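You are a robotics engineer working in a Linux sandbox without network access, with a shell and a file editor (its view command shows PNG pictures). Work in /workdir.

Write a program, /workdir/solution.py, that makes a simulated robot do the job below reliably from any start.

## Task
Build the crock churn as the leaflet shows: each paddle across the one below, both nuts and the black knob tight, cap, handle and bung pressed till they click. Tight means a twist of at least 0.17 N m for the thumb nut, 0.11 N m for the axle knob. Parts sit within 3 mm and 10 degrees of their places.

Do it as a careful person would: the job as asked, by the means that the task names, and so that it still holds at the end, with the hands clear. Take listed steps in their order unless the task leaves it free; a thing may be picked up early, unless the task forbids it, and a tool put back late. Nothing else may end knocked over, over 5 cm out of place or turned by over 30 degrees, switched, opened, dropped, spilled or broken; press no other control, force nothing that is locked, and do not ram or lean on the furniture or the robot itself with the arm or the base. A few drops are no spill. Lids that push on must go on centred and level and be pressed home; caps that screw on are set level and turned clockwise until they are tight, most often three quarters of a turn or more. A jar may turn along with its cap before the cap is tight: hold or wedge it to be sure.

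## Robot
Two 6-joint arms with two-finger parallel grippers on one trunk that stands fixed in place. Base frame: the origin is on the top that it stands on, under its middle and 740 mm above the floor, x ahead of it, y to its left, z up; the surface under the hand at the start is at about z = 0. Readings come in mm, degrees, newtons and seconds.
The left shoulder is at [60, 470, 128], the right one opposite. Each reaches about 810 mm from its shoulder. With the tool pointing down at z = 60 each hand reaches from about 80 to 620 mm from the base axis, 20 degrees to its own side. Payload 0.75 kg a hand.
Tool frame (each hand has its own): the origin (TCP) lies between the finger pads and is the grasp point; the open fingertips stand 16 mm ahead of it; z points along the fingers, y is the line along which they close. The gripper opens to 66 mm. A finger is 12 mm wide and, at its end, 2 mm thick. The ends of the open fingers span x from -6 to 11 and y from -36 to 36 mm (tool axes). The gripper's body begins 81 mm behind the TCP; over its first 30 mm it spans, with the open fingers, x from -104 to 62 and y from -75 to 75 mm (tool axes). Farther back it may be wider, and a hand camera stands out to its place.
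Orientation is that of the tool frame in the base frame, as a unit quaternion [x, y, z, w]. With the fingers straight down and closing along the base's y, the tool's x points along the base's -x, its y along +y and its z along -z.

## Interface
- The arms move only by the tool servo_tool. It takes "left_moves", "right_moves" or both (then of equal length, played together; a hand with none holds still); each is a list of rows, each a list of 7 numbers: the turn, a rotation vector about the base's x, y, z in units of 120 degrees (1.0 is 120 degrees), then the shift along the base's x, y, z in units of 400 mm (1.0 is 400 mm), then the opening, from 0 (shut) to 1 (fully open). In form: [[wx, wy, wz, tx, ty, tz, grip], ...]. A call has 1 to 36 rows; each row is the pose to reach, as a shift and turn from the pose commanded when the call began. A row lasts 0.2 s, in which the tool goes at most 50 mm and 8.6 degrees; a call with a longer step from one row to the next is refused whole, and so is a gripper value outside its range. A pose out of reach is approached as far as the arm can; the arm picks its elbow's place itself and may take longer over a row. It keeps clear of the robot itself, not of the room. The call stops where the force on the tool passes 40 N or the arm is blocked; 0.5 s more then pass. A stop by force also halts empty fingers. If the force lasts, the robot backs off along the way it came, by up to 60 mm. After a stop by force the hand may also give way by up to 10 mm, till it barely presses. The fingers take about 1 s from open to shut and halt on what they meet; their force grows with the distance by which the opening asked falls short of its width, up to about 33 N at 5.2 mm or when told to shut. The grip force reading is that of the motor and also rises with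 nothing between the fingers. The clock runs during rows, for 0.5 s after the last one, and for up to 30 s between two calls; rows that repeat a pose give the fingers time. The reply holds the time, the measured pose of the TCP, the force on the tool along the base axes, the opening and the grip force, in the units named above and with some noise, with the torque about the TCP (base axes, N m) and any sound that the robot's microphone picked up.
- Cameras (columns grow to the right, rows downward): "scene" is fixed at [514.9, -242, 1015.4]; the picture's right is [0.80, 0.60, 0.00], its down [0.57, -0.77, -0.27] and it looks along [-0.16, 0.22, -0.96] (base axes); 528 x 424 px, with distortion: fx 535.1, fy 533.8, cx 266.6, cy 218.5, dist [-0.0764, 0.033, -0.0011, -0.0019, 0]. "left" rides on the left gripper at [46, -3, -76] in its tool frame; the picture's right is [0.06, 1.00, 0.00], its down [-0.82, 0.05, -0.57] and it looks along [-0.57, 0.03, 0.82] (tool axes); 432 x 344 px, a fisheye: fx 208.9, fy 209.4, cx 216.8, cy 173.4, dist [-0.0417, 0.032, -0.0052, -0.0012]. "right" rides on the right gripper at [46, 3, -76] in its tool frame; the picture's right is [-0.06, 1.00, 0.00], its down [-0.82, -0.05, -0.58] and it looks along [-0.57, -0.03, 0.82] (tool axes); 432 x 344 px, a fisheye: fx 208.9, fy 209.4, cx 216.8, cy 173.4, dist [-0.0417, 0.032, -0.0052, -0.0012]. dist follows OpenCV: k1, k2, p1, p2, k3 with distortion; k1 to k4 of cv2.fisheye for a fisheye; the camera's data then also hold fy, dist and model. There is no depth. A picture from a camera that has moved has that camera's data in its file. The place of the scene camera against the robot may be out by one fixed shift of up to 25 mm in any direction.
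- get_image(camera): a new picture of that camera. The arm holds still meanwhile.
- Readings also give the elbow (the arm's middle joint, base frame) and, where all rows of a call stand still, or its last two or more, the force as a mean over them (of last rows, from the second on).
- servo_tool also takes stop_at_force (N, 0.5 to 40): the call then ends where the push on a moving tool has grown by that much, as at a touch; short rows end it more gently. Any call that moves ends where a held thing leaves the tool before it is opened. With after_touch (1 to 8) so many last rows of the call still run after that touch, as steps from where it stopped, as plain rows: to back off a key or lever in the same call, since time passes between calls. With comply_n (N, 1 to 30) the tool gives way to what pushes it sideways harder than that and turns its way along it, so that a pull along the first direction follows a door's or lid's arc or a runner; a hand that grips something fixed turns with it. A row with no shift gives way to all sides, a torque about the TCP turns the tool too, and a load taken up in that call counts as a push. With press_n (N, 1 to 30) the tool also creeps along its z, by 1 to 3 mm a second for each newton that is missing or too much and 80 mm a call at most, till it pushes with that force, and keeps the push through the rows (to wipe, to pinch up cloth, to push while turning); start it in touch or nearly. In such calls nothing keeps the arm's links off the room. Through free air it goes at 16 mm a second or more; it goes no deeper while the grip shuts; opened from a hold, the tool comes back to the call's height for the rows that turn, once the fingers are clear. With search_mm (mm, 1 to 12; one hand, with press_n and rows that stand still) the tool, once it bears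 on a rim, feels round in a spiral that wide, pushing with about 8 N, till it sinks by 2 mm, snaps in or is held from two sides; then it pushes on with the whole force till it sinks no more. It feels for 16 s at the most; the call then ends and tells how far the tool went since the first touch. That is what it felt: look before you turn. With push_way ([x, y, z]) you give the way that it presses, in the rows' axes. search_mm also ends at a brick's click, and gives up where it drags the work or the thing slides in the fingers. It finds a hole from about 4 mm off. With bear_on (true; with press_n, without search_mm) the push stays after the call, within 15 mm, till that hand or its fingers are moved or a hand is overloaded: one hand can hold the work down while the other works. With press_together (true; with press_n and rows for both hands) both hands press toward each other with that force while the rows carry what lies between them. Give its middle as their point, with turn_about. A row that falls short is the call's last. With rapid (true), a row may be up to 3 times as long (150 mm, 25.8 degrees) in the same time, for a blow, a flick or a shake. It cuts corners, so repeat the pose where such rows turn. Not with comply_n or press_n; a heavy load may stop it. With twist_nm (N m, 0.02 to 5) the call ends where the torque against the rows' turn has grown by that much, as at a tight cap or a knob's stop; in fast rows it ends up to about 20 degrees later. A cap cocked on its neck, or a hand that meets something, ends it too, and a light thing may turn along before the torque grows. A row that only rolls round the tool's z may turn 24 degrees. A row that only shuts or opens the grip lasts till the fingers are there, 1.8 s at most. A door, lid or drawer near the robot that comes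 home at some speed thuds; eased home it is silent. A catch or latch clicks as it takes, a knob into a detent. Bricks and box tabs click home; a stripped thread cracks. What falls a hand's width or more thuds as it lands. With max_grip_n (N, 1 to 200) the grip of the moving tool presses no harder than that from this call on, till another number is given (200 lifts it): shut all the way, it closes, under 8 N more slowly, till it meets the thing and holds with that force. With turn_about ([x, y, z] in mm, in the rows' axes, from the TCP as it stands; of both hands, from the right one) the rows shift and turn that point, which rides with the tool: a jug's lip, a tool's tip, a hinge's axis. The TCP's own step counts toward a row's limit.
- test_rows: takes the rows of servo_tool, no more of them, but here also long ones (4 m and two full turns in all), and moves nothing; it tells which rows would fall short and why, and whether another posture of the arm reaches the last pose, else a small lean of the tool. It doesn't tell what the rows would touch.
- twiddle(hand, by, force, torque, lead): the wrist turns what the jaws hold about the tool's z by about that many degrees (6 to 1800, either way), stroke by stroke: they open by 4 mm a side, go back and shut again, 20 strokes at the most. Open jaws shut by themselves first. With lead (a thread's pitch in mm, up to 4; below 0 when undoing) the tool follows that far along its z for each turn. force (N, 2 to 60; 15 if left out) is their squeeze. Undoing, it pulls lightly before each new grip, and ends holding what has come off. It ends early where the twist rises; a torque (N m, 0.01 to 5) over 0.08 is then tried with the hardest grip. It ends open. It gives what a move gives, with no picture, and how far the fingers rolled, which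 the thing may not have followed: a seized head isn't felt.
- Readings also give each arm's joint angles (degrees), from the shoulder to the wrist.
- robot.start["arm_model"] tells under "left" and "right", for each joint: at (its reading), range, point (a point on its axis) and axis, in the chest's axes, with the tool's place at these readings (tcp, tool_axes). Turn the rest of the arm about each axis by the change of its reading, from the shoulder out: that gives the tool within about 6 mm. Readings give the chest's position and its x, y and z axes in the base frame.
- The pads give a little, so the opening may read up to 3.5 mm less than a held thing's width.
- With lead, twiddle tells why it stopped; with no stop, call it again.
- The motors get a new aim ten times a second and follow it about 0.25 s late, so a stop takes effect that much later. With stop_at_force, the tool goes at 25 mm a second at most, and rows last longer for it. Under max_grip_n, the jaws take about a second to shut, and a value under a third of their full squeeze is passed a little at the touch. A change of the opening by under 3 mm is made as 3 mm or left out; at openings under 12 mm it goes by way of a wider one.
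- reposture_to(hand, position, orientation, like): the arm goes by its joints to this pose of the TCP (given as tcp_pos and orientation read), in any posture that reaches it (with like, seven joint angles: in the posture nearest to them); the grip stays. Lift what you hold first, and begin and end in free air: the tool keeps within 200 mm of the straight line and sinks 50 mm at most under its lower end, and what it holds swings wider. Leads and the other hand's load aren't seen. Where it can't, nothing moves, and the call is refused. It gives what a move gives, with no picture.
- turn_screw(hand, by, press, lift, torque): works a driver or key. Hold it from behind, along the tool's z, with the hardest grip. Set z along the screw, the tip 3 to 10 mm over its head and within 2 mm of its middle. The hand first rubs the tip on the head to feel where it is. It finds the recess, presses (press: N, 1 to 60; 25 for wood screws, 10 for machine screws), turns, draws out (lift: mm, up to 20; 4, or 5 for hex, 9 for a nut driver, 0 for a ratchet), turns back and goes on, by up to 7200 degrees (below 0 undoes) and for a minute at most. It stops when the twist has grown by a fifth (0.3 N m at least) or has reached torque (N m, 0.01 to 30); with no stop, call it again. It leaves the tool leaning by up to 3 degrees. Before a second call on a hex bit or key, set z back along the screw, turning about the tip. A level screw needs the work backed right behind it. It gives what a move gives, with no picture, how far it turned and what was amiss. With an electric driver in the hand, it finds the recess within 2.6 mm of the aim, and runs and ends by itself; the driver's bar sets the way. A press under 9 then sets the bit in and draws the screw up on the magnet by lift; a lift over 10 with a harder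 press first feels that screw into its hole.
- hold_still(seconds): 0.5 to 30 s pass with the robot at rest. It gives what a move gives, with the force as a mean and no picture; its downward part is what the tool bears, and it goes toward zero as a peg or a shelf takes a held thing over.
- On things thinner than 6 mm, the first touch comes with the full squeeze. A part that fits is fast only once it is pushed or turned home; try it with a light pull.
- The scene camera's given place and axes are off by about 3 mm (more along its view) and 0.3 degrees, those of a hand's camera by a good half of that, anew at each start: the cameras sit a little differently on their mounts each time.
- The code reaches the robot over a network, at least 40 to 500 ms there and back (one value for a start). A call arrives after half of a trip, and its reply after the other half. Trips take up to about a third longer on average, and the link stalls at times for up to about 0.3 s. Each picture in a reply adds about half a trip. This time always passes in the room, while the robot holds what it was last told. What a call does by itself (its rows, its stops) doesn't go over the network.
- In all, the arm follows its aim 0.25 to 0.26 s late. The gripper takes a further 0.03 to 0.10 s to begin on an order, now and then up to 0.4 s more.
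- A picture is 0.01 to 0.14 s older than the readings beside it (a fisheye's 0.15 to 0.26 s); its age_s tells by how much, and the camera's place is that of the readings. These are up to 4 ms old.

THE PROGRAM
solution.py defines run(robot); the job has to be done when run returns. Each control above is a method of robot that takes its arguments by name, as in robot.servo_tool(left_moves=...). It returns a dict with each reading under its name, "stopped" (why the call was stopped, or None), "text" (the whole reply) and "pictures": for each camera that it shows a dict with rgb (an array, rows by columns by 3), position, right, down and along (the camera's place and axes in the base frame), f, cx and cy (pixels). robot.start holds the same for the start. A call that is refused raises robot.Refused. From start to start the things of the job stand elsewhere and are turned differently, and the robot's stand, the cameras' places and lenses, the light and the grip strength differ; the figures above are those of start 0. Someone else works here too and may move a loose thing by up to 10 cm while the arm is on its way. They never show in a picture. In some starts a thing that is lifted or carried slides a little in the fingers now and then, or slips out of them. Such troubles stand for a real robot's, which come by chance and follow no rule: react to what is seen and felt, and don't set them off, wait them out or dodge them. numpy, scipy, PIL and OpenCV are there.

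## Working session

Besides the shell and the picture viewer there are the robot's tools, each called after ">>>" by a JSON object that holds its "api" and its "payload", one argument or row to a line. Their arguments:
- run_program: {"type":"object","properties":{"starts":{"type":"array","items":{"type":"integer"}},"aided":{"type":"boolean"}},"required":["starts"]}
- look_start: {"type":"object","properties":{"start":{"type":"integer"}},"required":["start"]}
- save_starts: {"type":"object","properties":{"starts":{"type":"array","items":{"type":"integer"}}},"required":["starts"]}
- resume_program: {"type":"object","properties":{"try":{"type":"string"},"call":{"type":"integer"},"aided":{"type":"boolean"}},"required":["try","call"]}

Start 0 reads:
time_s: 0.0
left_tcp_pos: [331.7, 117.2, 272.3]
left_orientation: [0.005, 1.0, 0.009, -0.008]
left_wrist_force: [0.7, -0.3, -1.0]
left_wrist_torque: [0.01, -0.06, 0.01]
left_finger_gap: 66.0
left_grip_force: 0.0
left_joint angles: [52.3, 20.8, 0.0, 52.8, 0.2, 107.7, 51.7]
left_elbow: [159.1, 342.0, 387.0]
right_tcp_pos: [310.0, -168.9, 249.0]
right_orientation: [-0.003, 1.0, -0.008, -0.007]
right_wrist_force: [0.2, -0.4, 0.1]
right_wrist_torque: [-0.02, 0.01, 0.02]
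right_finger_gap: 66.0
right_grip_force: 0.0
right_joint angles: [50.3, 7.3, 0.0, 76.9, 0.1, 97.1, 49.9]
right_elbow: [122.1, -395.0, 418.0]
chest position: [0.0, -0.1, 128.0]
chest axes: [[1.0, 0.0, 0.0], [0.0, 1.0, 0.0], [0.0, 0.0, 1.0]]
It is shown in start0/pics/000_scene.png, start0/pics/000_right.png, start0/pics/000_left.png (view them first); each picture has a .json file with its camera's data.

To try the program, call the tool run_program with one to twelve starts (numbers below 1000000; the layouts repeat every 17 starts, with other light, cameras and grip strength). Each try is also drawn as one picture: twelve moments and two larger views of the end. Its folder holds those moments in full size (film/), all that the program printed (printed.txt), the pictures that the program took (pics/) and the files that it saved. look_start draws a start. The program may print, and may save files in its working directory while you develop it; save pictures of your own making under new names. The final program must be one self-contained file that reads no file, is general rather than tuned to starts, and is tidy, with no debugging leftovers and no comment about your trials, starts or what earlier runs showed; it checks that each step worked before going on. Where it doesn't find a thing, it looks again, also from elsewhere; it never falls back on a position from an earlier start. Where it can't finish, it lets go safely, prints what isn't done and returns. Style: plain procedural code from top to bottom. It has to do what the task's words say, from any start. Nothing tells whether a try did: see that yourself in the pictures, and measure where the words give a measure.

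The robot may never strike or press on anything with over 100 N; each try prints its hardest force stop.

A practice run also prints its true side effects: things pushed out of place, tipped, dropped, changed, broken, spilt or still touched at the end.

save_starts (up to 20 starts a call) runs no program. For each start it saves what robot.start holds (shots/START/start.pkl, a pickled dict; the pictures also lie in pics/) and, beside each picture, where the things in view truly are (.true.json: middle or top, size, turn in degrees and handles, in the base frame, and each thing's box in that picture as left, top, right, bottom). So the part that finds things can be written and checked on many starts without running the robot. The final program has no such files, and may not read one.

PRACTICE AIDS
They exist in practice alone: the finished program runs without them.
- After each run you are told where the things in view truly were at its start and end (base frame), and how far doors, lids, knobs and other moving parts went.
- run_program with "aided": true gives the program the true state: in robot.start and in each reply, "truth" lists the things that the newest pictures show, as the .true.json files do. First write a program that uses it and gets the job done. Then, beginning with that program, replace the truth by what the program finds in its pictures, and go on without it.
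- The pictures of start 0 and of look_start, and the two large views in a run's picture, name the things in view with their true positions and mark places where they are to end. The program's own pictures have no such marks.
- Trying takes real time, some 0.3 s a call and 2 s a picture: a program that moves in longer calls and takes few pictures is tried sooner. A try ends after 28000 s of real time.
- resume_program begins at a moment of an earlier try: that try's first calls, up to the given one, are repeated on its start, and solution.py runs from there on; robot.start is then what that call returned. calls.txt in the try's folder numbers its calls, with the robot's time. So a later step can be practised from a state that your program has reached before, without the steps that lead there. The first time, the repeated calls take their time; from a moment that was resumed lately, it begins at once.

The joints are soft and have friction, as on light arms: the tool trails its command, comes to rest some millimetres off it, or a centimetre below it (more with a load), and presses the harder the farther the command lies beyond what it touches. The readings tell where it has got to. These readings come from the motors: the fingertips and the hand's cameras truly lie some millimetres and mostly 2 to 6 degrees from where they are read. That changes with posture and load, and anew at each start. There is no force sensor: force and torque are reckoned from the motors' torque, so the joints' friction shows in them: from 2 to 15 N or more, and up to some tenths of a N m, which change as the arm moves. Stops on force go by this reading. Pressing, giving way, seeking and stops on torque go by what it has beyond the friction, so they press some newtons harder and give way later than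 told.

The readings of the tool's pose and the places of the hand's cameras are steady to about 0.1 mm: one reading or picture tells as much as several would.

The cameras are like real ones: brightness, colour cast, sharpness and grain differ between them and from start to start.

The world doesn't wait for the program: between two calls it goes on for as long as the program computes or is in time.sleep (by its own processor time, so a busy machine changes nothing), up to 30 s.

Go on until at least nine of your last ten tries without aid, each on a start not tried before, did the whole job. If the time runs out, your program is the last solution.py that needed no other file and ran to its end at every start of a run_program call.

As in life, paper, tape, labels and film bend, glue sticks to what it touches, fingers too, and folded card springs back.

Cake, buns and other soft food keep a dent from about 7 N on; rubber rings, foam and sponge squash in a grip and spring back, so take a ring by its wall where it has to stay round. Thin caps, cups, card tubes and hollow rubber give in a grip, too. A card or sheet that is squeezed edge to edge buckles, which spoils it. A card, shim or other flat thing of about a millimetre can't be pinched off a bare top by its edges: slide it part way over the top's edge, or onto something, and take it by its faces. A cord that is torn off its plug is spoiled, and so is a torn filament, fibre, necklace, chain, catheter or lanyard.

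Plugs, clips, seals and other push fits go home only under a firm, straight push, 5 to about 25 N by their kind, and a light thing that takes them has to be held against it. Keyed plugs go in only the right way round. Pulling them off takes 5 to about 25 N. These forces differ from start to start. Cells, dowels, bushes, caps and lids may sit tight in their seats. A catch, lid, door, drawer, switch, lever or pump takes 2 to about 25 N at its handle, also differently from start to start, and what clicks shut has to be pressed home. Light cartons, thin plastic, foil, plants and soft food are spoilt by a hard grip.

```bash
cd /workdir; ls -laR . | head -50; cat start0/pics/*.json; nproc; free -g; python3 -V; pip list 2>/dev/null
```

```text
.:
total 16
drwxr-xr-x  4 agent agent 4096 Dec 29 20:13 .
drwxr-xr-x 22 root  root  4096 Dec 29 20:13 ..
drwxr-xr-x  2 agent agent 4096 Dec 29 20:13 pics
drwxr-xr-x  3 agent agent 4096 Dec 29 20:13 start0

./pics:
total 8
drwxr-xr-x 2 agent agent 4096 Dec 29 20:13 .
drwxr-xr-x 4 agent agent 4096 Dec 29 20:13 ..

./start0:
total 12
drwxr-xr-x 3 agent agent 4096 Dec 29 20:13 .
drwxr-xr-x 4 agent agent 4096 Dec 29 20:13 ..
drwxr-xr-x 2 agent agent 4096 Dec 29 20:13 pics

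./start0/pics:
total 852
drwxr-xr-x 2 agent agent   4096 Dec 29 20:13 .
drwxr-xr-x 3 agent agent   4096 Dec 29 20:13 ..
-rw-r--r-- 1 agent agent    272 Jan  1  1970 000_left.json
-rw-r--r-- 1 agent agent 243664 Jan  1  1970 000_left.png
-rw-r--r-- 1 agent agent    275 Jan  1  1970 000_right.json
-rw-r--r-- 1 agent agent 230896 Jan  1  1970 000_right.png
-rw-r--r-- 1 agent agent    274 Jan  1  1970 000_scene.json
-rw-r--r-- 1 agent agent 370936 Jan  1  1970 000_scene.png
{"position": [286.1, 113.1, 349.4], "right": [-0.0496, 0.9986, 0.0174], "down": [0.8268, 0.0314, 0.5615], "along": [0.5602, 0.0423, -0.8272], "f": 208.9, "cx": 216.8, "cy": 173.4, "fy": 209.4, "dist": [-0.0417, 0.032, -0.0052, -0.0012], "model": "fisheye", "age_s": 0.179}{"position": [263.8, -165.4, 325.2], "right": [0.0526, 0.9985, -0.0166], "down": [0.8254, -0.0341, 0.5635], "along": [0.5621, -0.0433, -0.8259], "f": 208.9, "cx": 216.8, "cy": 173.4, "fy": 209.4, "dist": [-0.0417, 0.032, -0.0052, -0.0012], "model": "fisheye", "age_s": 0.187}{"position": [514.9, -242.0, 1015.4], "right": [0.8025, 0.5967, 0.0], "down": [0.5737, -0.7716, -0.2748], "along": [-0.164, 0.2205, -0.9615], "f": 535.1, "cx": 266.6, "cy": 218.5, "fy": 533.8, "dist": [-0.0764, 0.033, -0.0011, -0.0019, 0], "model": "radial", "age_s": 0.064}2
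               total        used        free      shared  buff/cache   available
Mem:               3           0           3           0           0           3
Swap:              0           0           0
Python 3.13.15
```

View /workdir/start0/pics/000_scene.png

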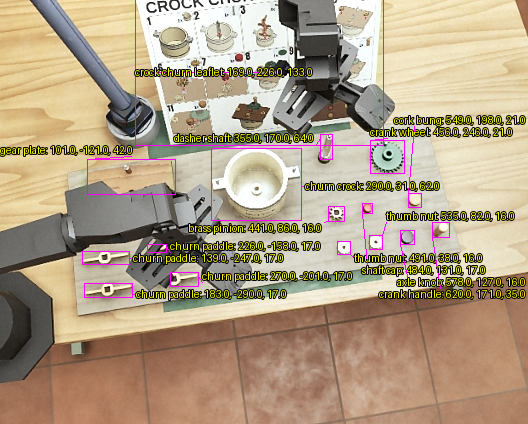

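View /workdir/start0/pics/000_right.png

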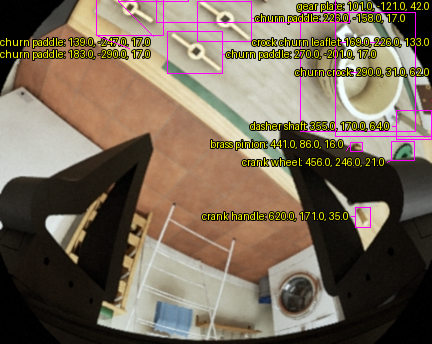

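View /workdir/start0/pics/000_left.png

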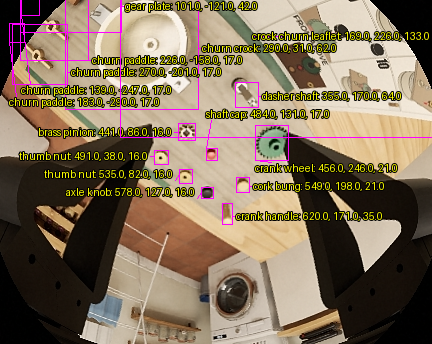

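>>> {"api": "save_starts", "payload": {
  "starts": [0,1,2,3,4,5,6,7,8,9,10,11,12,13,14,15,16]
}}

```text
shots/0: start.pkl, pics/000_scene.true.json, pics/000_right.true.json, pics/000_left.true.json
shots/1: start.pkl, pics/000_scene.true.json, pics/000_right.true.json, pics/000_left.true.json
shots/2: start.pkl, pics/000_scene.true.json, pics/000_right.true.json, pics/000_left.true.json
shots/3: start.pkl, pics/000_scene.true.json, pics/000_right.true.json, pics/000_left.true.json
shots/4: start.pkl, pics/000_scene.true.json, pics/000_right.true.json, pics/000_left.true.json
shots/5: start.pkl, pics/000_scene.true.json, pics/000_right.true.json, pics/000_left.true.json
shots/6: start.pkl, pics/000_scene.true.json, pics/000_right.true.json, pics/000_left.true.json
shots/7: start.pkl, pics/000_scene.true.json, pics/000_right.true.json, pics/000_left.true.json
shots/8: start.pkl, pics/000_scene.true.json, pics/000_right.true.json, pics/000_left.true.json
shots/9: start.pkl, pics/000_scene.true.json, pics/000_right.true.json, pics/000_left.true.json
start 10: the simulator could not run this start; take another
shots/11: start.pkl, pics/000_scene.true.json, pics/000_right.true.json, pics/000_left.true.json
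shots/12: start.pkl, pics/000_scene.true.json, pics/000_right.true.json, pics/000_left.true.json
shots/13: start.pkl, pics/000_scene.true.json, pics/000_right.true.json, pics/000_left.true.json
shots/14: start.pkl, pics/000_scene.true.json, pics/000_right.true.json, pics/000_left.true.json
shots/15: start.pkl, pics/000_scene.true.json, pics/000_right.true.json, pics/000_left.true.json
shots/16: start.pkl, pics/000_scene.true.json, pics/000_right.true.json, pics/000_left.true.json
```

>>> {"api": "look_start", "payload": {
  "start": 1
}}

```text
time_s: 0.0
left_tcp_pos: [322.7, 143.7, 248.7]
left_orientation: [0.003, 1.0, 0.008, -0.007]
left_wrist_force: [0.3, -0.1, 0.4]
left_wrist_torque: [-0.01, 0.08, -0.02]
left_finger_gap: 66.0
left_grip_force: 0.0
left_joint angles: [51.1, 13.1, 0.0, 68.9, 0.1, 99.3, 50.8]
left_elbow: [139.0, 372.0, 406.9]
right_tcp_pos: [315.2, -158.6, 249.5]
right_orientation: [-0.005, 1.0, -0.006, -0.007]
right_wrist_force: [-1.0, -0.6, 0.8]
right_wrist_torque: [0.02, -0.04, -0.03]
right_finger_gap: 66.0
right_grip_force: 0.1
right_joint angles: [50.6, 9.5, 0.0, 73.8, 0.2, 97.8, 50.1]
right_elbow: [129.2, -385.9, 414.0]
chest position: [0.1, -0.1, 128.1]
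chest axes: [[1.0, 0.0002, 0.0], [-0.0002, 1.0, 0.0], [0.0, 0.0, 1.0]]
pictures: runs/002_start1/pics/000_scene.png, runs/002_start1/pics/000_right.png, runs/002_start1/pics/000_left.png
```

```bash
cd /workdir; ls -R shots/0 runs; cat shots/0/pics/000_scene.true.json; python3 -c "
import pickle
d=pickle.load(open('shots/0/start.pkl','rb'))
for k,v in d.items():
    if k=='pictures':
        for c,p in v.items(): print(c,{a:(b.shape if a=='rgb' else b) for a,b in p.items()})
    else: print(k,v)
"; python3 -c "import cv2,scipy,numpy,PIL;print(cv2.__version__,scipy.__version__,numpy.__version__,PIL.__version__)"; python3 -c "import matplotlib; print(matplotlib.__version__)"; which gcc g++ cc
```

```text
runs:
002_start1

runs/002_start1:
pics

runs/002_start1/pics:
000_left.json
000_left.png
000_right.json
000_right.png
000_scene.json
000_scene.png

shots/0:
pics
start.pkl

shots/0/pics:
000_left.json
000_left.png
000_left.true.json
000_right.json
000_right.png
000_right.true.json
000_scene.json
000_scene.png
000_scene.true.json
{"time_s": 0.0, "things": [{"name": "churn crock", "centre": [290.0, 31.0, 62.0], "size": [162.0, 116.0, 104.0], "yaw": 46.0, "tilt": 0, "foot_top_z": [10.0, 114.0], "box": [211, 148, 301, 220]}, {"name": "dasher shaft", "centre": [355.0, 170.0, 64.0], "size": [18.0, 18.0, 108.0], "yaw": 46.0, "tilt": 0, "foot_top_z": [10.0, 118.0], "box": [320, 134, 332, 159]}, {"name": "churn paddle", "centre": [139.0, -247.0, 17.0], "size": [88.0, 24.0, 13.0], "yaw": 46.0, "tilt": 0, "foot_top_z": [10.0, 23.0], "box": [82, 251, 129, 264]}, {"name": "churn paddle", "centre": [226.0, -158.0, 17.0], "size": [88.0, 24.0, 13.0], "yaw": 46.0, "tilt": 0, "foot_top_z": [10.0, 23.0], "box": [147, 244, 166, 252]}, {"name": "churn paddle", "centre": [183.0, -290.0, 17.0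], "size": [88.0, 24.0, 13.0], "yaw": 46.0, "tilt": 0, "foot_top_z": [10.0, 23.0], "box": [84, 283, 132, 297]}, {"name": "churn paddle", "centre": [270.0, -201.0, 17.0], "size": [88.0, 24.0, 13.0], "yaw": 46.0, "tilt": 0, "foot_top_z": [10.0, 23.0], "box": [170, 272, 198, 286]}, {"name": "gear plate", "centre": [101.0, -121.0, 42.0], "size": [166.0, 118.0, 41.0], "yaw": 46.0, "tilt": 0, "foot_top_z": [22.0, 63.0], "box": [87, 159, 175, 194]}, {"name": "brass pinion", "centre": [441.0, 86.0, 16.0], "size": [28.0, 30.0, 12.0], "yaw": 46.0, "tilt": 0, "foot_top_z": [10.0, 22.0], "box": [328, 206, 344, 221]}, {"name": "crank wheel", "centre": [456.0, 246.0, 21.0], "size": [70.0, 69.0, 22.0], "yaw": 46.0, "tilt": 0, "foot_top_z": [10.0, 32.0], "box": [370, 140, 404, 173]}, {"name": "thumb nut", "centre": [491.0, 38.0, 16.0], "size": [25.0, 25.0, 12.0], "yaw": 46.0, "tilt": 0, "foot_top_z": [10.0, 22.0], "box": [337, 241, 350, 254]}, {"name": "thumb nut", "centre": [535.0, 82.0, 16.0], "size": [25.0, 25.0, 12.0], "yaw": 46.0, "tilt": 0, "foot_top_z": [10.0, 22.0], "box": [369, 235, 382, 249]}, {"name": "shaft cap", "centre": [484.0, 131.0, 17.0], "size": [18.0, 18.0, 14.0], "yaw": 46.0, "tilt": 0, "foot_top_z": [10.0, 24.0], "box": [362, 203, 372, 213]}, {"name": "axle knob", "centre": [578.0, 127.0, 16.0], "size": [25.0, 25.0, 12.0], "yaw": 46.0, "tilt": 0, "foot_top_z": [10.0, 22.0], "box": [400, 230, 414, 244]}, {"name": "crank handle", "centre": [620.0, 171.0, 35.0], "size": [19.0, 19.0, 50.0], "yaw": 46.0, "tilt": 0, "foot_top_z": [10.0, 60.0], "box": [432, 222, 449, 237]}, {"name": "cork bung", "centre": [549.0, 198.0, 21.0], "size": [24.0, 24.0, 21.0], "yaw": 46.0, "tilt": 0, "foot_top_z": [10.0, 31.0], "box": [408, 193, 421, 207]}, {"name": "crock churn leaflet", "centre":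 [169.0, 226.0, 133.0], "size": [420.0, 193.0, 265.0], "yaw": 45.0, "tilt": 0, "foot_top_z": [0.0, 265.0], "box": [135, -4, 383, 145]}]}stopped None
text time_s: 0.0
left_tcp_pos: [331.7, 117.2, 272.3]
left_orientation: [0.005, 1.0, 0.009, -0.008]
left_wrist_force: [0.7, -0.3, -1.0]
left_wrist_torque: [0.01, -0.06, 0.01]
left_finger_gap: 66.0
left_grip_force: 0.0
left_joint angles: [52.3, 20.8, 0.0, 52.8, 0.2, 107.7, 51.7]
left_elbow: [159.1, 342.0, 387.0]
right_tcp_pos: [310.0, -168.9, 249.0]
right_orientation: [-0.003, 1.0, -0.008, -0.007]
right_wrist_force: [0.2, -0.4, 0.1]
right_wrist_torque: [-0.02, 0.01, 0.02]
right_finger_gap: 66.0
right_grip_force: 0.0
right_joint angles: [50.3, 7.3, 0.0, 76.9, 0.1, 97.1, 49.9]
right_elbow: [122.1, -395.0, 418.0]
chest position: [0.0, -0.1, 128.0]
chest axes: [[1.0, 0.0, 0.0], [0.0, 1.0, 0.0], [0.0, 0.0, 1.0]]
time_s 0.0
left_tcp_pos [331.7, 117.2, 272.3]
left_orientation [0.005, 1.0, 0.009, -0.008]
left_wrist_force [0.7, -0.3, -1.0]
left_wrist_torque [0.01, -0.06, 0.01]
left_finger_gap 66.0
left_grip_force 0.0
left_joint angles [52.3, 20.8, 0.0, 52.8, 0.2, 107.7, 51.7]
left_elbow [159.1, 342.0, 387.0]
right_tcp_pos [310.0, -168.9, 249.0]
right_orientation [-0.003, 1.0, -0.008, -0.007]
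right_wrist_force [0.2, -0.4, 0.1]
right_wrist_torque [-0.02, 0.01, 0.02]
right_finger_gap 66.0
right_grip_force 0.0
right_joint angles [50.3, 7.3, 0.0, 76.9, 0.1, 97.1, 49.9]
right_elbow [122.1, -395.0, 418.0]
chest position [0.0, -0.1, 128.0]
chest axes [[1.0, 0.0, 0.0], [0.0, 1.0, 0.0], [0.0, 0.0, 1.0]]
scene {'position': array([ 514.9, -242. , 1015.4]), 'right': array([0.8025, 0.5967, 0.    ]), 'down': array([ 0.5737, -0.7716, -0.2748]), 'along': array([-0.164 ,  0.2205, -0.9615]), 'f': 535.1, 'cx': 266.6, 'cy': 218.5, 'fy': 533.8, 'dist': array([-0.0764,  0.033 , -0.0011, -0.0019,  0.    ]), 'model': 'radial', 'age_s': 0.064, 'rgb': (424, 528, 3)}
right {'position': array([ 263.8, -165.4,  325.2]), 'right': array([ 0.0526,  0.9985, -0.0166]), 'down': array([ 0.8254, -0.0341,  0.5635]), 'along': array([ 0.5621, -0.0433, -0.8259]), 'f': 208.9, 'cx': 216.8, 'cy': 173.4, 'fy': 209.4, 'dist': array([-0.0417,  0.032 , -0.0052, -0.0012]), 'model': 'fisheye', 'age_s': 0.187, 'rgb': (344, 432, 3)}
left {'position': array([286.1, 113.1, 349.4]), 'right': array([-0.0496,  0.9986,  0.0174]), 'down': array([0.8268, 0.0314, 0.5615]), 'along': array([ 0.5602,  0.0423, -0.8272]), 'f': 208.9, 'cx': 216.8, 'cy': 173.4, 'fy': 209.4, 'dist': array([-0.0417,  0.032 , -0.0052, -0.0012]), 'model': 'fisheye', 'age_s': 0.179, 'rgb': (344, 432, 3)}
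arm_model {'left': {'at': [52.35, 20.78, 0.0, 52.85, 0.17, 107.72, 51.74], 'range': [[-175.0, 175.0], [-104.0, 70.0], [0.0, 0.0], [2.0, 178.0], [-175.0, 175.0], [-105.0, 126.0], [-175.0, 175.0]], 'point': [[60.0, 470.0, -48.0], [60.0, 470.0, 0.0], [60.0, 470.0, 0.0], [159.0, 341.7, 259.4], [276.2, 189.7, 315.8], [334.9, 113.8, 344.0], [333.1, 115.6, 239.3]], 'axis': [[0.0, 0.0, -1.0], [0.7917, 0.6109, 0.0], [0.0, 0.0, 0.0], [0.7917, 0.6109, 0.0], [-0.5861, 0.7596, -0.2819], [0.7922, 0.6102, -0.0028], [0.0166, -0.0168, 0.9997]], 'slides': [False, False, False, False, False, False, False], 'tcp': [331.6, 117.2, 144.3], 'tool_axes': [[-0.9998, 0.0105, 0.0159], [0.0108, 0.9998, 0.0167], [-0.0158, 0.0168, -0.9997]]}, 'right': {'at': [50.27, 7.27, 0.0, 76.87, 0.06, 97.07, 49.88], 'range': [[-175.0, 175.0], [-104.0, 70.0], [0.0, 0.0], [2.0, 178.0], [-175.0, 175.0], [-105.0, 126.0], [-175.0, 175.0]], 'point': [[60.0, -470.0, -48.0], [60.0, -470.0, 0.0], [60.0, -470.0, 0.0], [122.0, -395.4, 290.1], [249.2, -242.4, 310.5], [312.8, -165.9, 320.7], [311.3, -167.5, 216.0]], 'axis': [[0.0, 0.0, 1.0], [-0.769, 0.6392, 0.0], [0.0, 0.0, 0.0], [-0.769, 0.6392, 0.0], [0.6359, 0.765, 0.1021], [-0.7691, 0.6392, 0.001], [-0.0142, -0.0156, -0.9998]], 'slides': [False, False, False, False, False, False, False], 'tcp': [310.0, -169.0, 121.0], 'tool_axes': [[-0.9999, -0.006, 0.0135], [-0.0062, 0.9999, -0.0155], [-0.0134, -0.0156, -0.9998]]}}
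4.12.0 1.16.1 2.3.5 12.3.0Traceback (most recent call last):
  File "<string>", line 1, in <module>
    import matplotlib; print(matplotlib.__version__)
    ^^^^^^^^^^^^^^^^^
ModuleNotFoundError: No module named 'matplotlib'
which: no gcc in (/usr/local/sbin:/usr/local/bin:/usr/sbin:/usr/bin:/sbin:/bin)
which: no g++ in (/usr/local/sbin:/usr/local/bin:/usr/sbin:/usr/bin:/sbin:/bin)
which: no cc in (/usr/local/sbin:/usr/local/bin:/usr/sbin:/usr/bin:/sbin:/bin)
```

View /workdir/runs/002_start1/pics/000_scene.png

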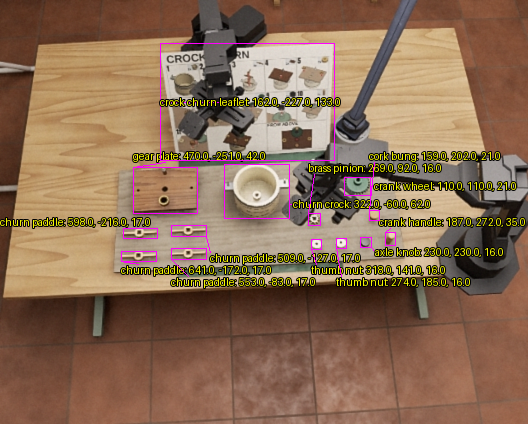

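```bash
cd /workdir; cat > lib0.py <<'E'
import pickle, json, numpy as np, cv2, glob, os
def load(s): return pickle.load(open(f'shots/{s}/start.pkl','rb'))
def truth(s):
    out={}
    L=[]
    for c in ['scene','left','right']:
        for t in json.load(open(f'shots/{s}/pics/000_{c}.true.json'))['things']:
            k=(t['name'],tuple(t['centre']))
            if k not in out: out[k]=t
    return list(out.values())
E
python3 -c "
from lib0 import *
S=[s for s in range(17) if s!=10]
ims=[]
for s in S:
    d=load(s); im=d['pictures']['scene']['rgb'].copy()
    cv2.putText(im,str(s),(5,25),0,1,(255,0,0),2); ims.append(im)
    T=truth(s)
    cr=[t for t in T if t['name']=='churn crock'][0]
    a=np.radians(cr['yaw']); R=np.array([[np.cos(a),np.sin(a)],[-np.sin(a),np.cos(a)]])
    print(s,'crock',cr['centre'],cr['yaw'],cr['size'],'cam',d['pictures']['scene']['position'], d['arm_model']['left']['point'][1], d['chest position'])
    print('   ',[(t['name'].split()[-1],*np.round(R@(np.array(t['centre'][:2])-cr['centre'][:2])).astype(int).tolist(),int(t['yaw']-cr['yaw'])) for t in T])
for k in range(2):
    cv2.imwrite(f'pics/m{k}.png',np.vstack([np.hstack(ims[k*8+i*3:k*8+i*3+3] if i<2 else ims[k*8+6:k*8+8]+[ims[0]*0]) for i in range(3)])[...,::-1])
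"
```

```text
0 crock [290.0, 31.0, 62.0] 46.0 [162.0, 116.0, 104.0] cam [ 514.9 -242.  1015.4] [60.0, 470.0, 0.0] [0.0, -0.1, 128.0]
    [('crock', 0, 0, 0), ('shaft', 145, 50, 0), ('paddle', -305, -84, 0), ('paddle', -180, -85, 0), ('paddle', -305, -146, 0), ('paddle', -181, -147, 0), ('plate', -241, 30, 0), ('pinion', 144, -70, 0), ('wheel', 270, 30, 0), ('nut', 145, -140, 0), ('nut', 207, -141, 0), ('cap', 207, -70, 0), ('knob', 269, -140, 0), ('handle', 330, -140, 0), ('bung', 300, -70, 0), ('leaflet', 56, 222, -1)]
1 crock [322.0, -60.0, 62.0] 135.0 [162.0, 116.0, 104.0] cam [ 756.   336.7 1299.6] [60.0, 470.0, 0.0] [0.1, -0.1, 128.1]
    [('crock', 0, 0, 0), ('shaft', 145, 50, 0), ('paddle', -305, -85, 0), ('paddle', -180, -85, 0), ('paddle', -305, -146, 0), ('paddle', -180, -147, 0), ('plate', -240, 30, 0), ('pinion', 145, -70, 0), ('wheel', 270, 30, 0), ('nut', 145, -139, 0), ('nut', 207, -139, 0), ('cap', 207, -70, 0), ('knob', 270, -140, 0), ('handle', 330, -139, 0), ('bung', 301, -70, 0), ('leaflet', -5, 231, 1)]
2 crock [319.0, -62.0, 62.0] 134.0 [162.0, 116.0, 104.0] cam [ 533.7  366.4 1340.9] [60.0, 470.0, 0.0] [-0.0, -0.2, 128.0]
    [('crock', 0, 0, 0), ('shaft', 145, 51, 0), ('paddle', -305, -87, 0), ('paddle', -180, -86, 0), ('paddle', -304, -148, 0), ('paddle', -179, -148, 0), ('plate', -240, 29, 0), ('pinion', 145, -70, 0), ('wheel', 270, 30, 0), ('nut', 145, -140, 0), ('nut', 208, -139, 0), ('cap', 207, -69, 0), ('knob', 270, -140, 0), ('handle', 330, -139, 0), ('bung', 300, -69, 0), ('leaflet', -22, 225, 1)]
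3 crock [314.0, -57.0, 62.0] 134.0 [162.0, 116.0, 104.0] cam [ 372.1  502.1 1300.4] [60.0, 470.0, 0.0] [0.1, 0.2, 128.0]
    [('crock', 0, 0, 0), ('shaft', 145, 51, 0), ('paddle', -305, -88, 0), ('paddle', -180, -87, 0), ('paddle', -304, -150, 0), ('paddle', -178, -149, 0), ('plate', -240, 28, 0), ('pinion', 145, -70, 0), ('wheel', 270, 32, 0), ('nut', 146, -140, 0), ('nut', 208, -139, 0), ('cap', 208, -69, 0), ('knob', 271, -138, 0), ('handle', 331, -138, 0), ('bung', 300, -68, 0), ('leaflet', -12, 221, 1)]
4 crock [322.0, -60.0, 62.0] 135.0 [162.0, 116.0, 104.0] cam [ 694.6  297.2 1322.4] [60.0, 470.0, 0.0] [0.0, 0.0, 128.0]
    [('crock', 0, 0, 0), ('shaft', 145, 50, 0), ('paddle', -305, -85, 0), ('paddle', -180, -85, 0), ('paddle', -305, -146, 0), ('paddle', -180, -147, 0), ('plate', -240, 30, 0), ('pinion', 145, -70, 0), ('wheel', 270, 30, 0), ('nut', 145, -139, 0), ('nut', 207, -139, 0), ('cap', 207, -70, 0), ('knob', 270, -140, 0), ('handle', 330, -139, 0), ('bung', 301, -70, 0), ('leaflet', -18, 234, -4)]
5 crock [322.0, -60.0, 62.0] 135.0 [162.0, 116.0, 104.0] cam [ 711.9  242.  1338.6] [60.0, 470.0, 0.0] [0.0, -0.1, 128.1]
    [('crock', 0, 0, 0), ('shaft', 145, 50, 0), ('paddle', -305, -85, 0), ('paddle', -180, -85, 0), ('paddle', -305, -146, 0), ('paddle', -180, -147, 0), ('plate', -240, 30, 0), ('pinion', 145, -70, 0), ('wheel', 270, 30, 0), ('nut', 145, -139, 0), ('nut', 207, -139, 0), ('cap', 207, -70, 0), ('knob', 270, -140, 0), ('handle', 330, -139, 0), ('bung', 301, -70, 0), ('leaflet', 0, 225, 0)]
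6 crock [322.0, -60.0, 62.0] 135.0 [162.0, 116.0, 104.0] cam [ 703.8  374.7 1301.4] [60.0, 470.0, 0.0] [0.1, -0.0, 128.2]
    [('crock', 0, 0, 0), ('shaft', 145, 50, 0), ('paddle', -305, -85, 0), ('paddle', -180, -85, 0), ('paddle', -305, -146, 0), ('paddle', -180, -147, 0), ('plate', -240, 30, 0), ('pinion', 145, -70, 0), ('wheel', 270, 30, 0), ('nut', 145, -139, 0), ('nut', 207, -139, 0), ('cap', 207, -70, 0), ('knob', 270, -140, 0), ('handle', 330, -139, 0), ('bung', 301, -70, 0), ('leaflet', -5, 233, -2)]
7 crock [320.0, -62.0, 62.0] 135.0 [162.0, 116.0, 104.0] cam [ 648.6  325.8 1334.9] [60.0, 470.0, 0.0] [0.2, -0.3, 128.0]
    [('crock', 0, 0, 0), ('shaft', 145, 52, 0), ('paddle', -304, -88, 0), ('paddle', -180, -86, 0), ('paddle', -303, -149, 0), ('paddle', -178, -148, 0), ('plate', -240, 28, 0), ('pinion', 146, -69, 0), ('wheel', 270, 33, 0), ('nut', 147, -139, 0), ('nut', 209, -138, 0), ('cap', 208, -68, 0), ('knob', 272, -137, 0), ('handle', 331, -137, 0), ('bung', 301, -67, 0), ('leaflet', 0, 222, 0)]
8 crock [322.0, -60.0, 62.0] 135.0 [162.0, 116.0, 104.0] cam [698.6  53.9 996.3] [60.0, 470.0, 0.0] [-0.0, -0.1, 127.9]
    [('crock', 0, 0, 0), ('shaft', 145, 50, 0), ('paddle', -305, -85, 0), ('paddle', -180, -85, 0), ('paddle', -305, -146, 0), ('paddle', -180, -147, 0), ('plate', -240, 30, 0), ('pinion', 145, -70, 0), ('wheel', 270, 30, 0), ('nut', 145, -139, 0), ('nut', 207, -139, 0), ('cap', 207, -70, 0), ('knob', 270, -140, 0), ('handle', 330, -139, 0), ('bung', 301, -70, 0), ('leaflet', -27, 225, 0)]
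9 crock [315.0, -64.0, 62.0] 135.0 [162.0, 116.0, 104.0] cam [ 567.5  200.8 1015.2] [60.0, 470.0, 0.0] [0.2, -0.2, 128.0]
    [('crock', 0, 0, 0), ('shaft', 146, 49, 0), ('paddle', -304, -85, 0), ('paddle', -180, -85, 0), ('paddle', -305, -146, 0), ('paddle', -180, -147, 0), ('plate', -240, 30, 0), ('pinion', 145, -70, 0), ('wheel', 270, 30, 0), ('nut', 146, -140, 0), ('nut', 207, -141, 0), ('cap', 207, -70, 0), ('knob', 270, -140, 0), ('handle', 330, -141, 0), ('bung', 301, -70, 0), ('leaflet', -2, 217, 0)]
11 crock [324.0, -59.0, 62.0] 134.0 [162.0, 116.0, 104.0] cam [ 490.8  385.2 1332.8] [60.0, 470.0, 0.0] [0.0, 0.0, 127.9]
    [('crock', 0, 0, 0), ('shaft', 145, 51, 0), ('paddle', -305, -85, 0), ('paddle', -180, -84, 0), ('paddle', -305, -147, 0), ('paddle', -180, -147, 0), ('plate', -241, 30, 0), ('pinion', 145, -69, 0), ('wheel', 269, 31, 0), ('nut', 145, -140, 0), ('nut', 208, -139, 0), ('cap', 207, -69, 0), ('knob', 270, -140, 0), ('handle', 330, -139, 0), ('bung', 300, -69, 0), ('leaflet', -20, 234, 4)]
12 crock [322.0, -60.0, 62.0] 135.0 [162.0, 116.0, 104.0] cam [682.1 191.9 986. ] [60.0, 470.0, 0.0] [-0.1, 0.1, 127.9]
    [('crock', 0, 0, 0), ('shaft', 145, 50, 0), ('paddle', -305, -85, 0), ('paddle', -180, -85, 0), ('paddle', -305, -146, 0), ('paddle', -180, -147, 0), ('plate', -240, 30, 0), ('pinion', 145, -70, 0), ('wheel', 270, 30, 0), ('nut', 145, -139, 0), ('nut', 207, -139, 0), ('cap', 207, -70, 0), ('knob', 270, -140, 0), ('handle', 330, -139, 0), ('bung', 301, -70, 0), ('leaflet', 0, 225, 0)]
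13 crock [323.0, -58.0, 62.0] 136.0 [162.0, 116.0, 104.0] cam [ 472.2  208.5 1021.4] [60.0, 470.0, 0.0] [0.0, -0.2, 128.2]
    [('crock', 0, 0, 0), ('shaft', 145, 50, 0), ('paddle', -305, -86, 0), ('paddle', -180, -85, 0), ('paddle', -305, -147, 0), ('paddle', -180, -147, 0), ('plate', -240, 30, 0), ('pinion', 144, -70, 0), ('wheel', 270, 30, 0), ('nut', 145, -140, 0), ('nut', 207, -141, 0), ('cap', 207, -70, 0), ('knob', 270, -140, 0), ('handle', 330, -140, 0), ('bung', 300, -70, 0), ('leaflet', -9, 230, -3)]
14 crock [322.0, -60.0, 62.0] 135.0 [162.0, 116.0, 104.0] cam [ 632.4   17.9 1017.1] [60.0, 470.0, 0.0] [0.1, 0.0, 128.0]
    [('crock', 0, 0, 0), ('shaft', 145, 50, 0), ('paddle', -305, -85, 0), ('paddle', -180, -85, 0), ('paddle', -305, -146, 0), ('paddle', -180, -147, 0), ('plate', -240, 30, 0), ('pinion', 145, -70, 0), ('wheel', 270, 30, 0), ('nut', 145, -139, 0), ('nut', 207, -139, 0), ('cap', 207, -70, 0), ('knob', 270, -140, 0), ('handle', 330, -139, 0), ('bung', 301, -70, 0), ('leaflet', 0, 225, 0)]
15 crock [322.0, -60.0, 62.0] 135.0 [162.0, 116.0, 104.0] cam [1057.2  -87.   737.6] [60.0, 470.0, 0.0] [0.1, -0.1, 128.2]
    [('crock', 0, 0, 0), ('shaft', 145, 50, 0), ('paddle', -305, -85, 0), ('paddle', -180, -85, 0), ('paddle', -305, -146, 0), ('paddle', -180, -147, 0), ('plate', -240, 30, 0), ('pinion', 145, -70, 0), ('wheel', 270, 30, 0), ('nut', 145, -139, 0), ('nut', 207, -139, 0), ('cap', 207, -70, 0), ('knob', 270, -140, 0), ('handle', 330, -139, 0), ('bung', 301, -70, 0), ('leaflet', 0, 225, 0)]
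16 crock [322.0, -60.0, 62.0] 135.0 [162.0, 116.0, 104.0] cam [990.4 -32.7 811.3] [60.0, 470.0, 0.0] [0.2, 0.1, 128.0]
    [('crock', 0, 0, 0), ('shaft', 145, 50, 0), ('paddle', -305, -85, 0), ('paddle', -180, -85, 0), ('paddle', -305, -146, 0), ('paddle', -180, -147, 0), ('plate', -240, 30, 0), ('pinion', 145, -70, 0), ('wheel', 270, 30, 0), ('nut', 145, -139, 0), ('nut', 207, -139, 0), ('cap', 207, -70, 0), ('knob', 270, -140, 0), ('handle', 330, -139, 0), ('bung', 301, -70, 0), ('leaflet', -16, 233, 0)]
```

View /workdir/pics/m0.png

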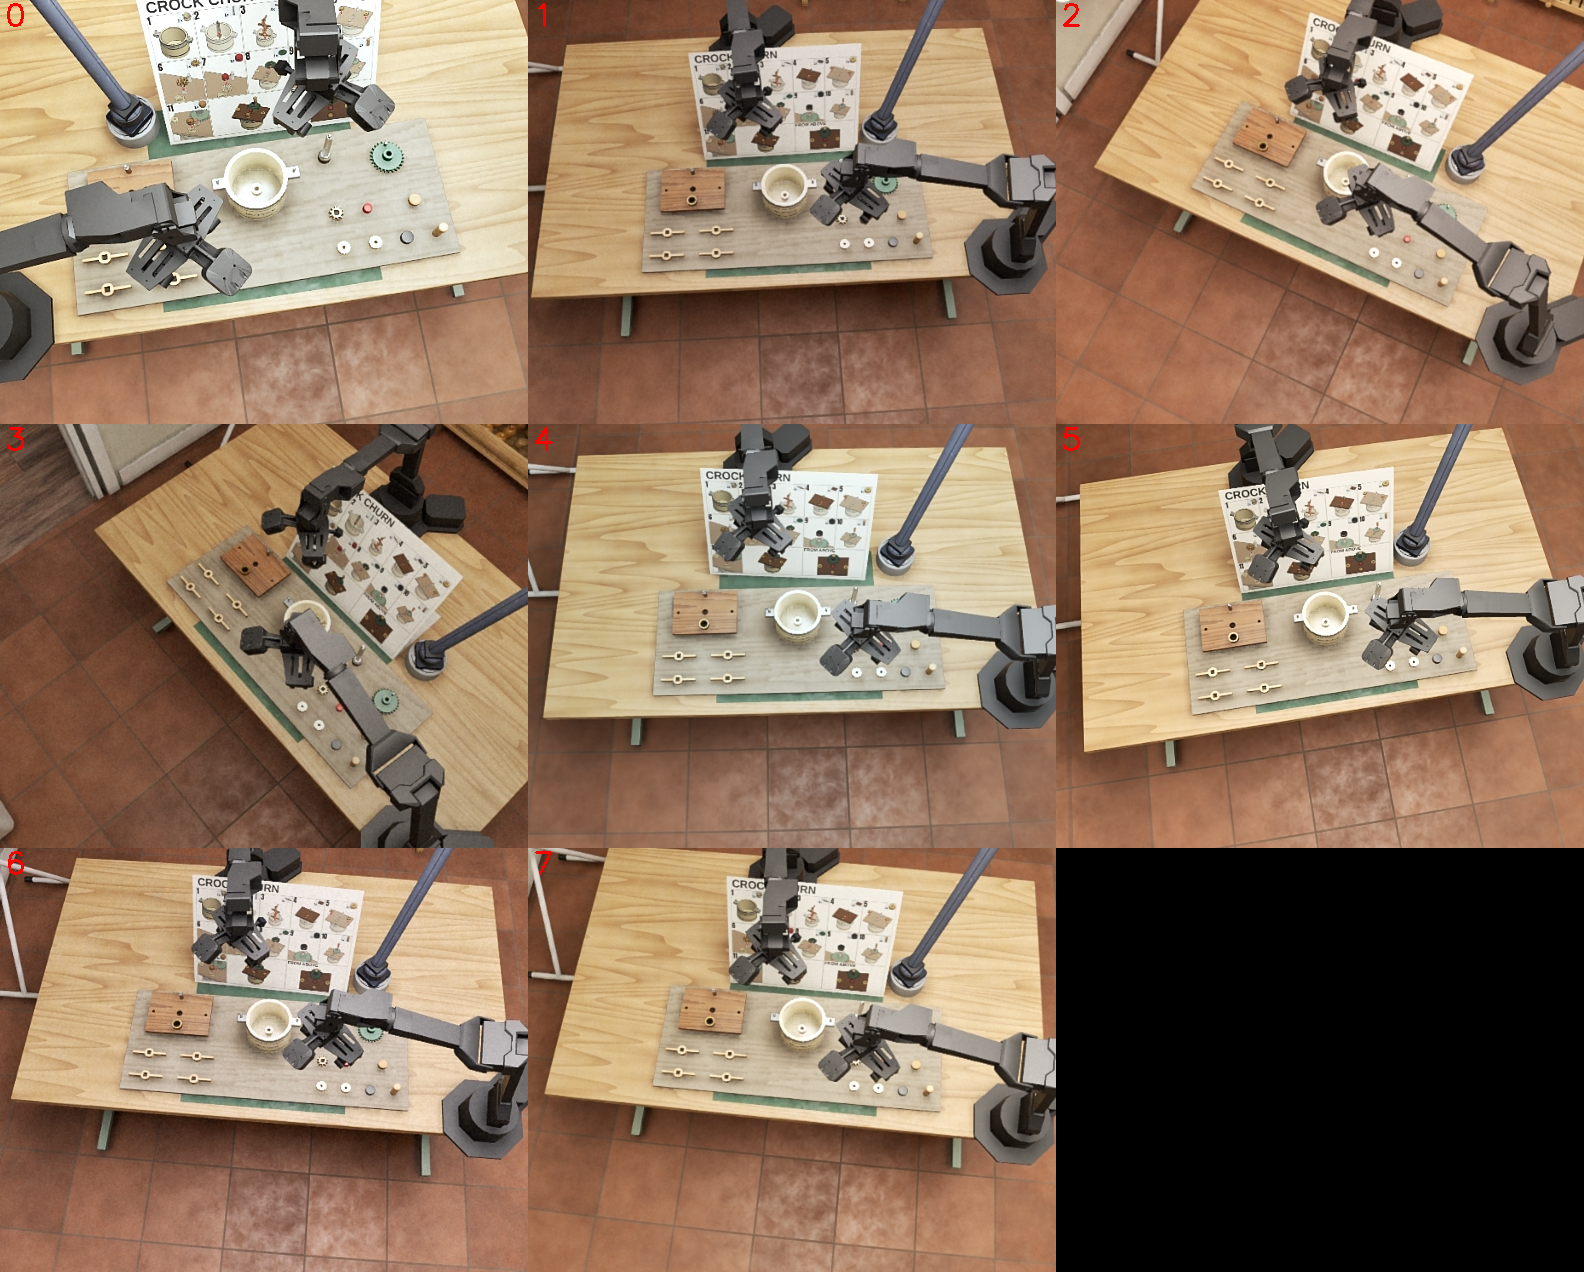

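View /workdir/pics/m1.png

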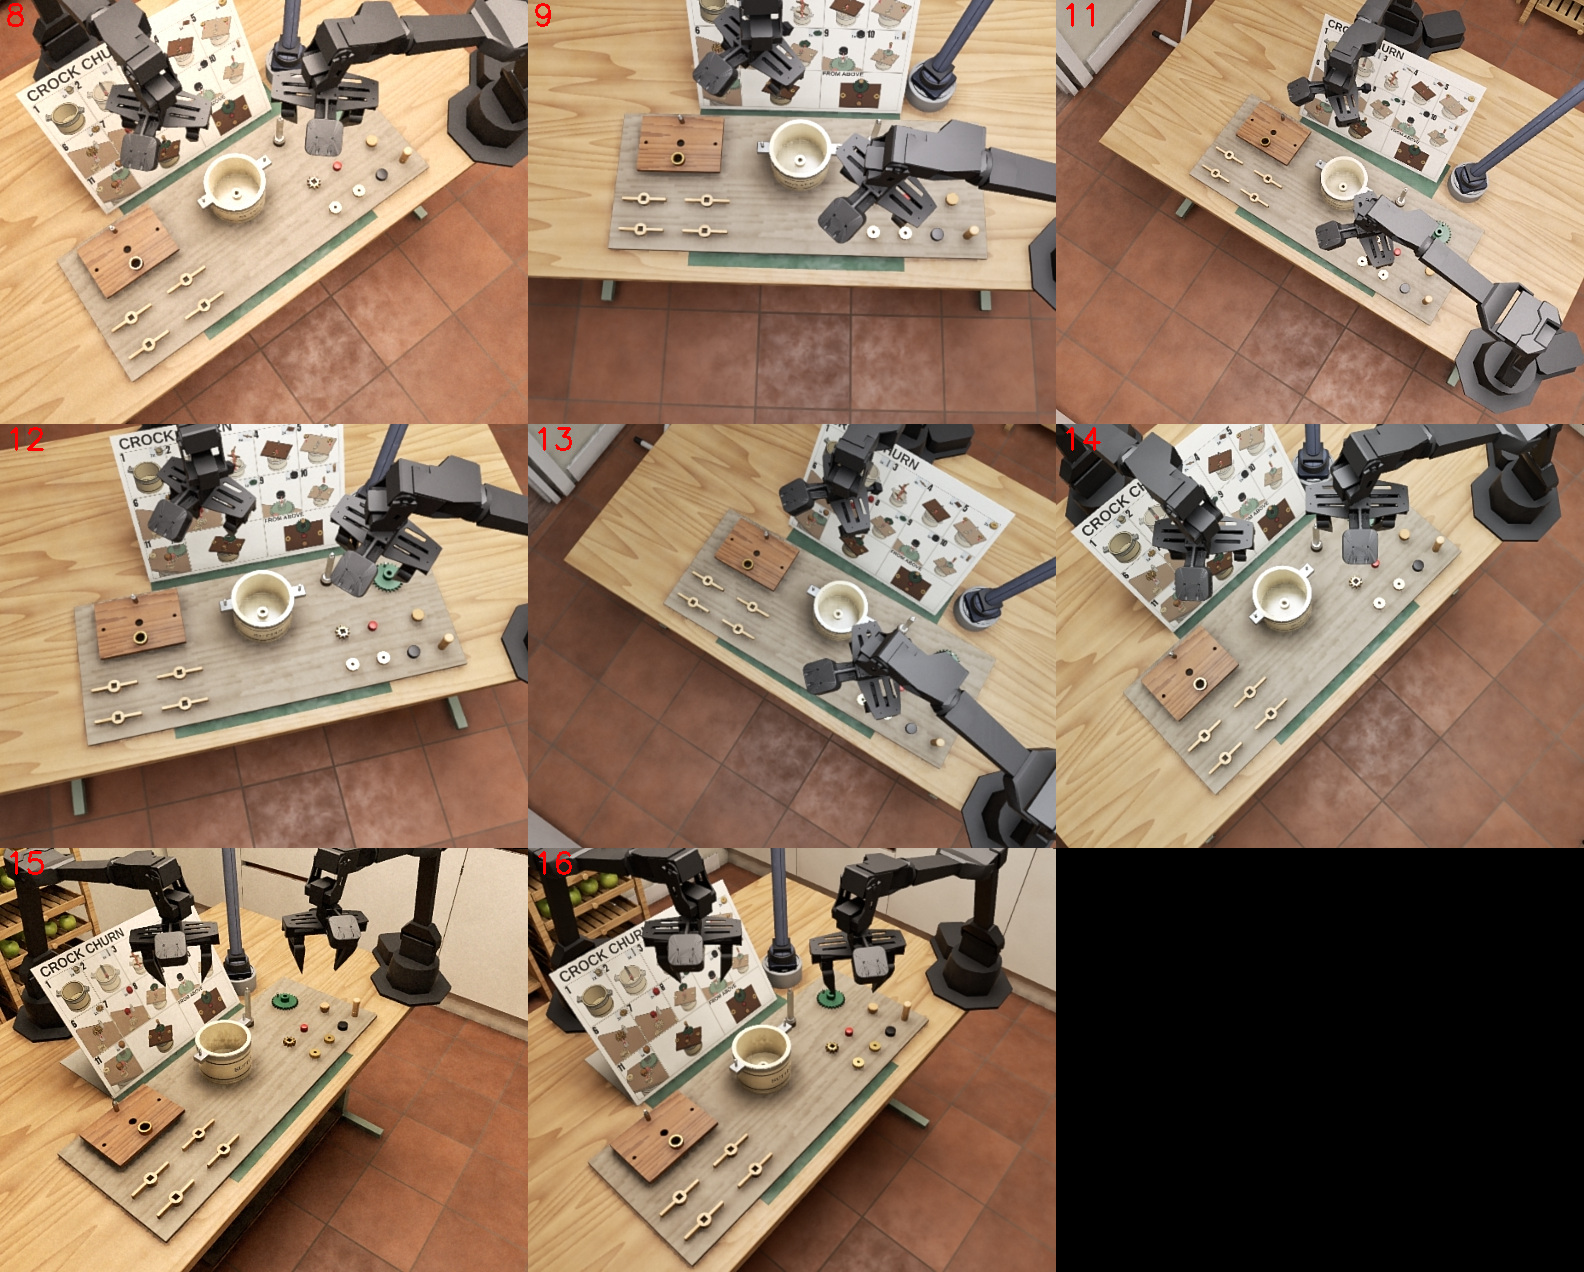

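```bash
mkdir -p /workdir/dev; cd /workdir; cat > dev/base.py <<'E'
import numpy as np, cv2, pickle
from scipy.spatial.transform import Rotation as Rot

LOG=[]
class Spy:
    def __init__(s, r):
        s.r=r; s.start=r.start; s.Refused=r.Refused
        LOG.append(('start',{},r.start))
    def __getattr__(s, n):
        f=getattr(s.r,n)
        def g(**k):
            o=f(**k); LOG.append((n,k,o)); return o
        return g
def dump():
    pickle.dump(LOG,open('log.pkl','wb'))

def pose(rep,h):
    return np.array(rep[h+'_tcp_pos'],float), Rot.from_quat(rep[h+'_orientation']).as_matrix()
def rv(R): return Rot.from_matrix(R).as_rotvec()
def ex(w): return Rot.from_rotvec(w).as_matrix()
def down(yaw):
    "tool down, tool x towards azimuth yaw (deg)"
    a=np.radians(yaw); x=np.array([np.cos(a),np.sin(a),0]); z=np.array([0,0,-1.]); return np.column_stack([x,np.cross(z,x),z])
S={}
def shift(robot,h,d,w=np.zeros(3),grip=None,step=40,turn=8,hold=0,**k):
    if grip is not None: S[h+'g']=grip
    n=max(1,int(np.ceil(max(np.linalg.norm(d)/step,np.degrees(np.linalg.norm(w))/turn))))
    rows=[[*(np.degrees(w)*f/120),*(np.asarray(d)*f/400),S.get(h+'g',1.0)] for f in list(np.arange(1,n+1)/n)+[1]*hold]
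    rows=[[float(x) for x in r] for r in rows]
    S['rep']=robot.servo_tool(**{h+'_moves':rows},**k)
    return S['rep']
def goto(robot,h,p,R,it=1,**k):
    for i in range(it):
        p0,R0=pose(S['rep'],h)
        r=shift(robot,h,np.asarray(p)-p0,rv(R@R0.T),**k)
    p0,R0=pose(r,h)
    print('goto',h,np.round(p,1),'err',np.round(p0-p,1),np.round(np.degrees(rv(R0@R.T)),1),r['stopped'],'F',r[h+'_wrist_force'],'q',r[h+'_joint angles'])
    return r
E
cat > dev/e1.py <<'E'
def run(robot):
    robot=Spy(robot); S['rep']=robot.start
    print(robot.start.keys()); print(robot.start['truth'])
    c=np.array([322,-60,0.]); Rb=ex([0,0,np.radians(135)])
    B=lambda x,y,z: c+Rb@np.array([x,y,z])
    r=goto(robot,'right',B(-260,-40,280),down(180))
    print(r.keys()); print(r['text'])
    r=robot.get_image(camera='scene'); print(r.keys()); print(r['text'])
    R=Rb@ex([np.radians(15),0,0])@down(-90)
    for x,y,z in [(140,150,290),(0,150,290),(-130,150,290),(-130,110,190),(0,110,190),(140,110,190),(140,85,140)]:
        goto(robot,'left',B(x,y,z),R)
        robot.get_image(camera='left')
    goto(robot,'left',B(140,-50,250),R)
    robot.get_image(camera='scene')
    dump()
E
cat dev/base.py dev/e1.py > solution.py
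```

```text
(no output)
```

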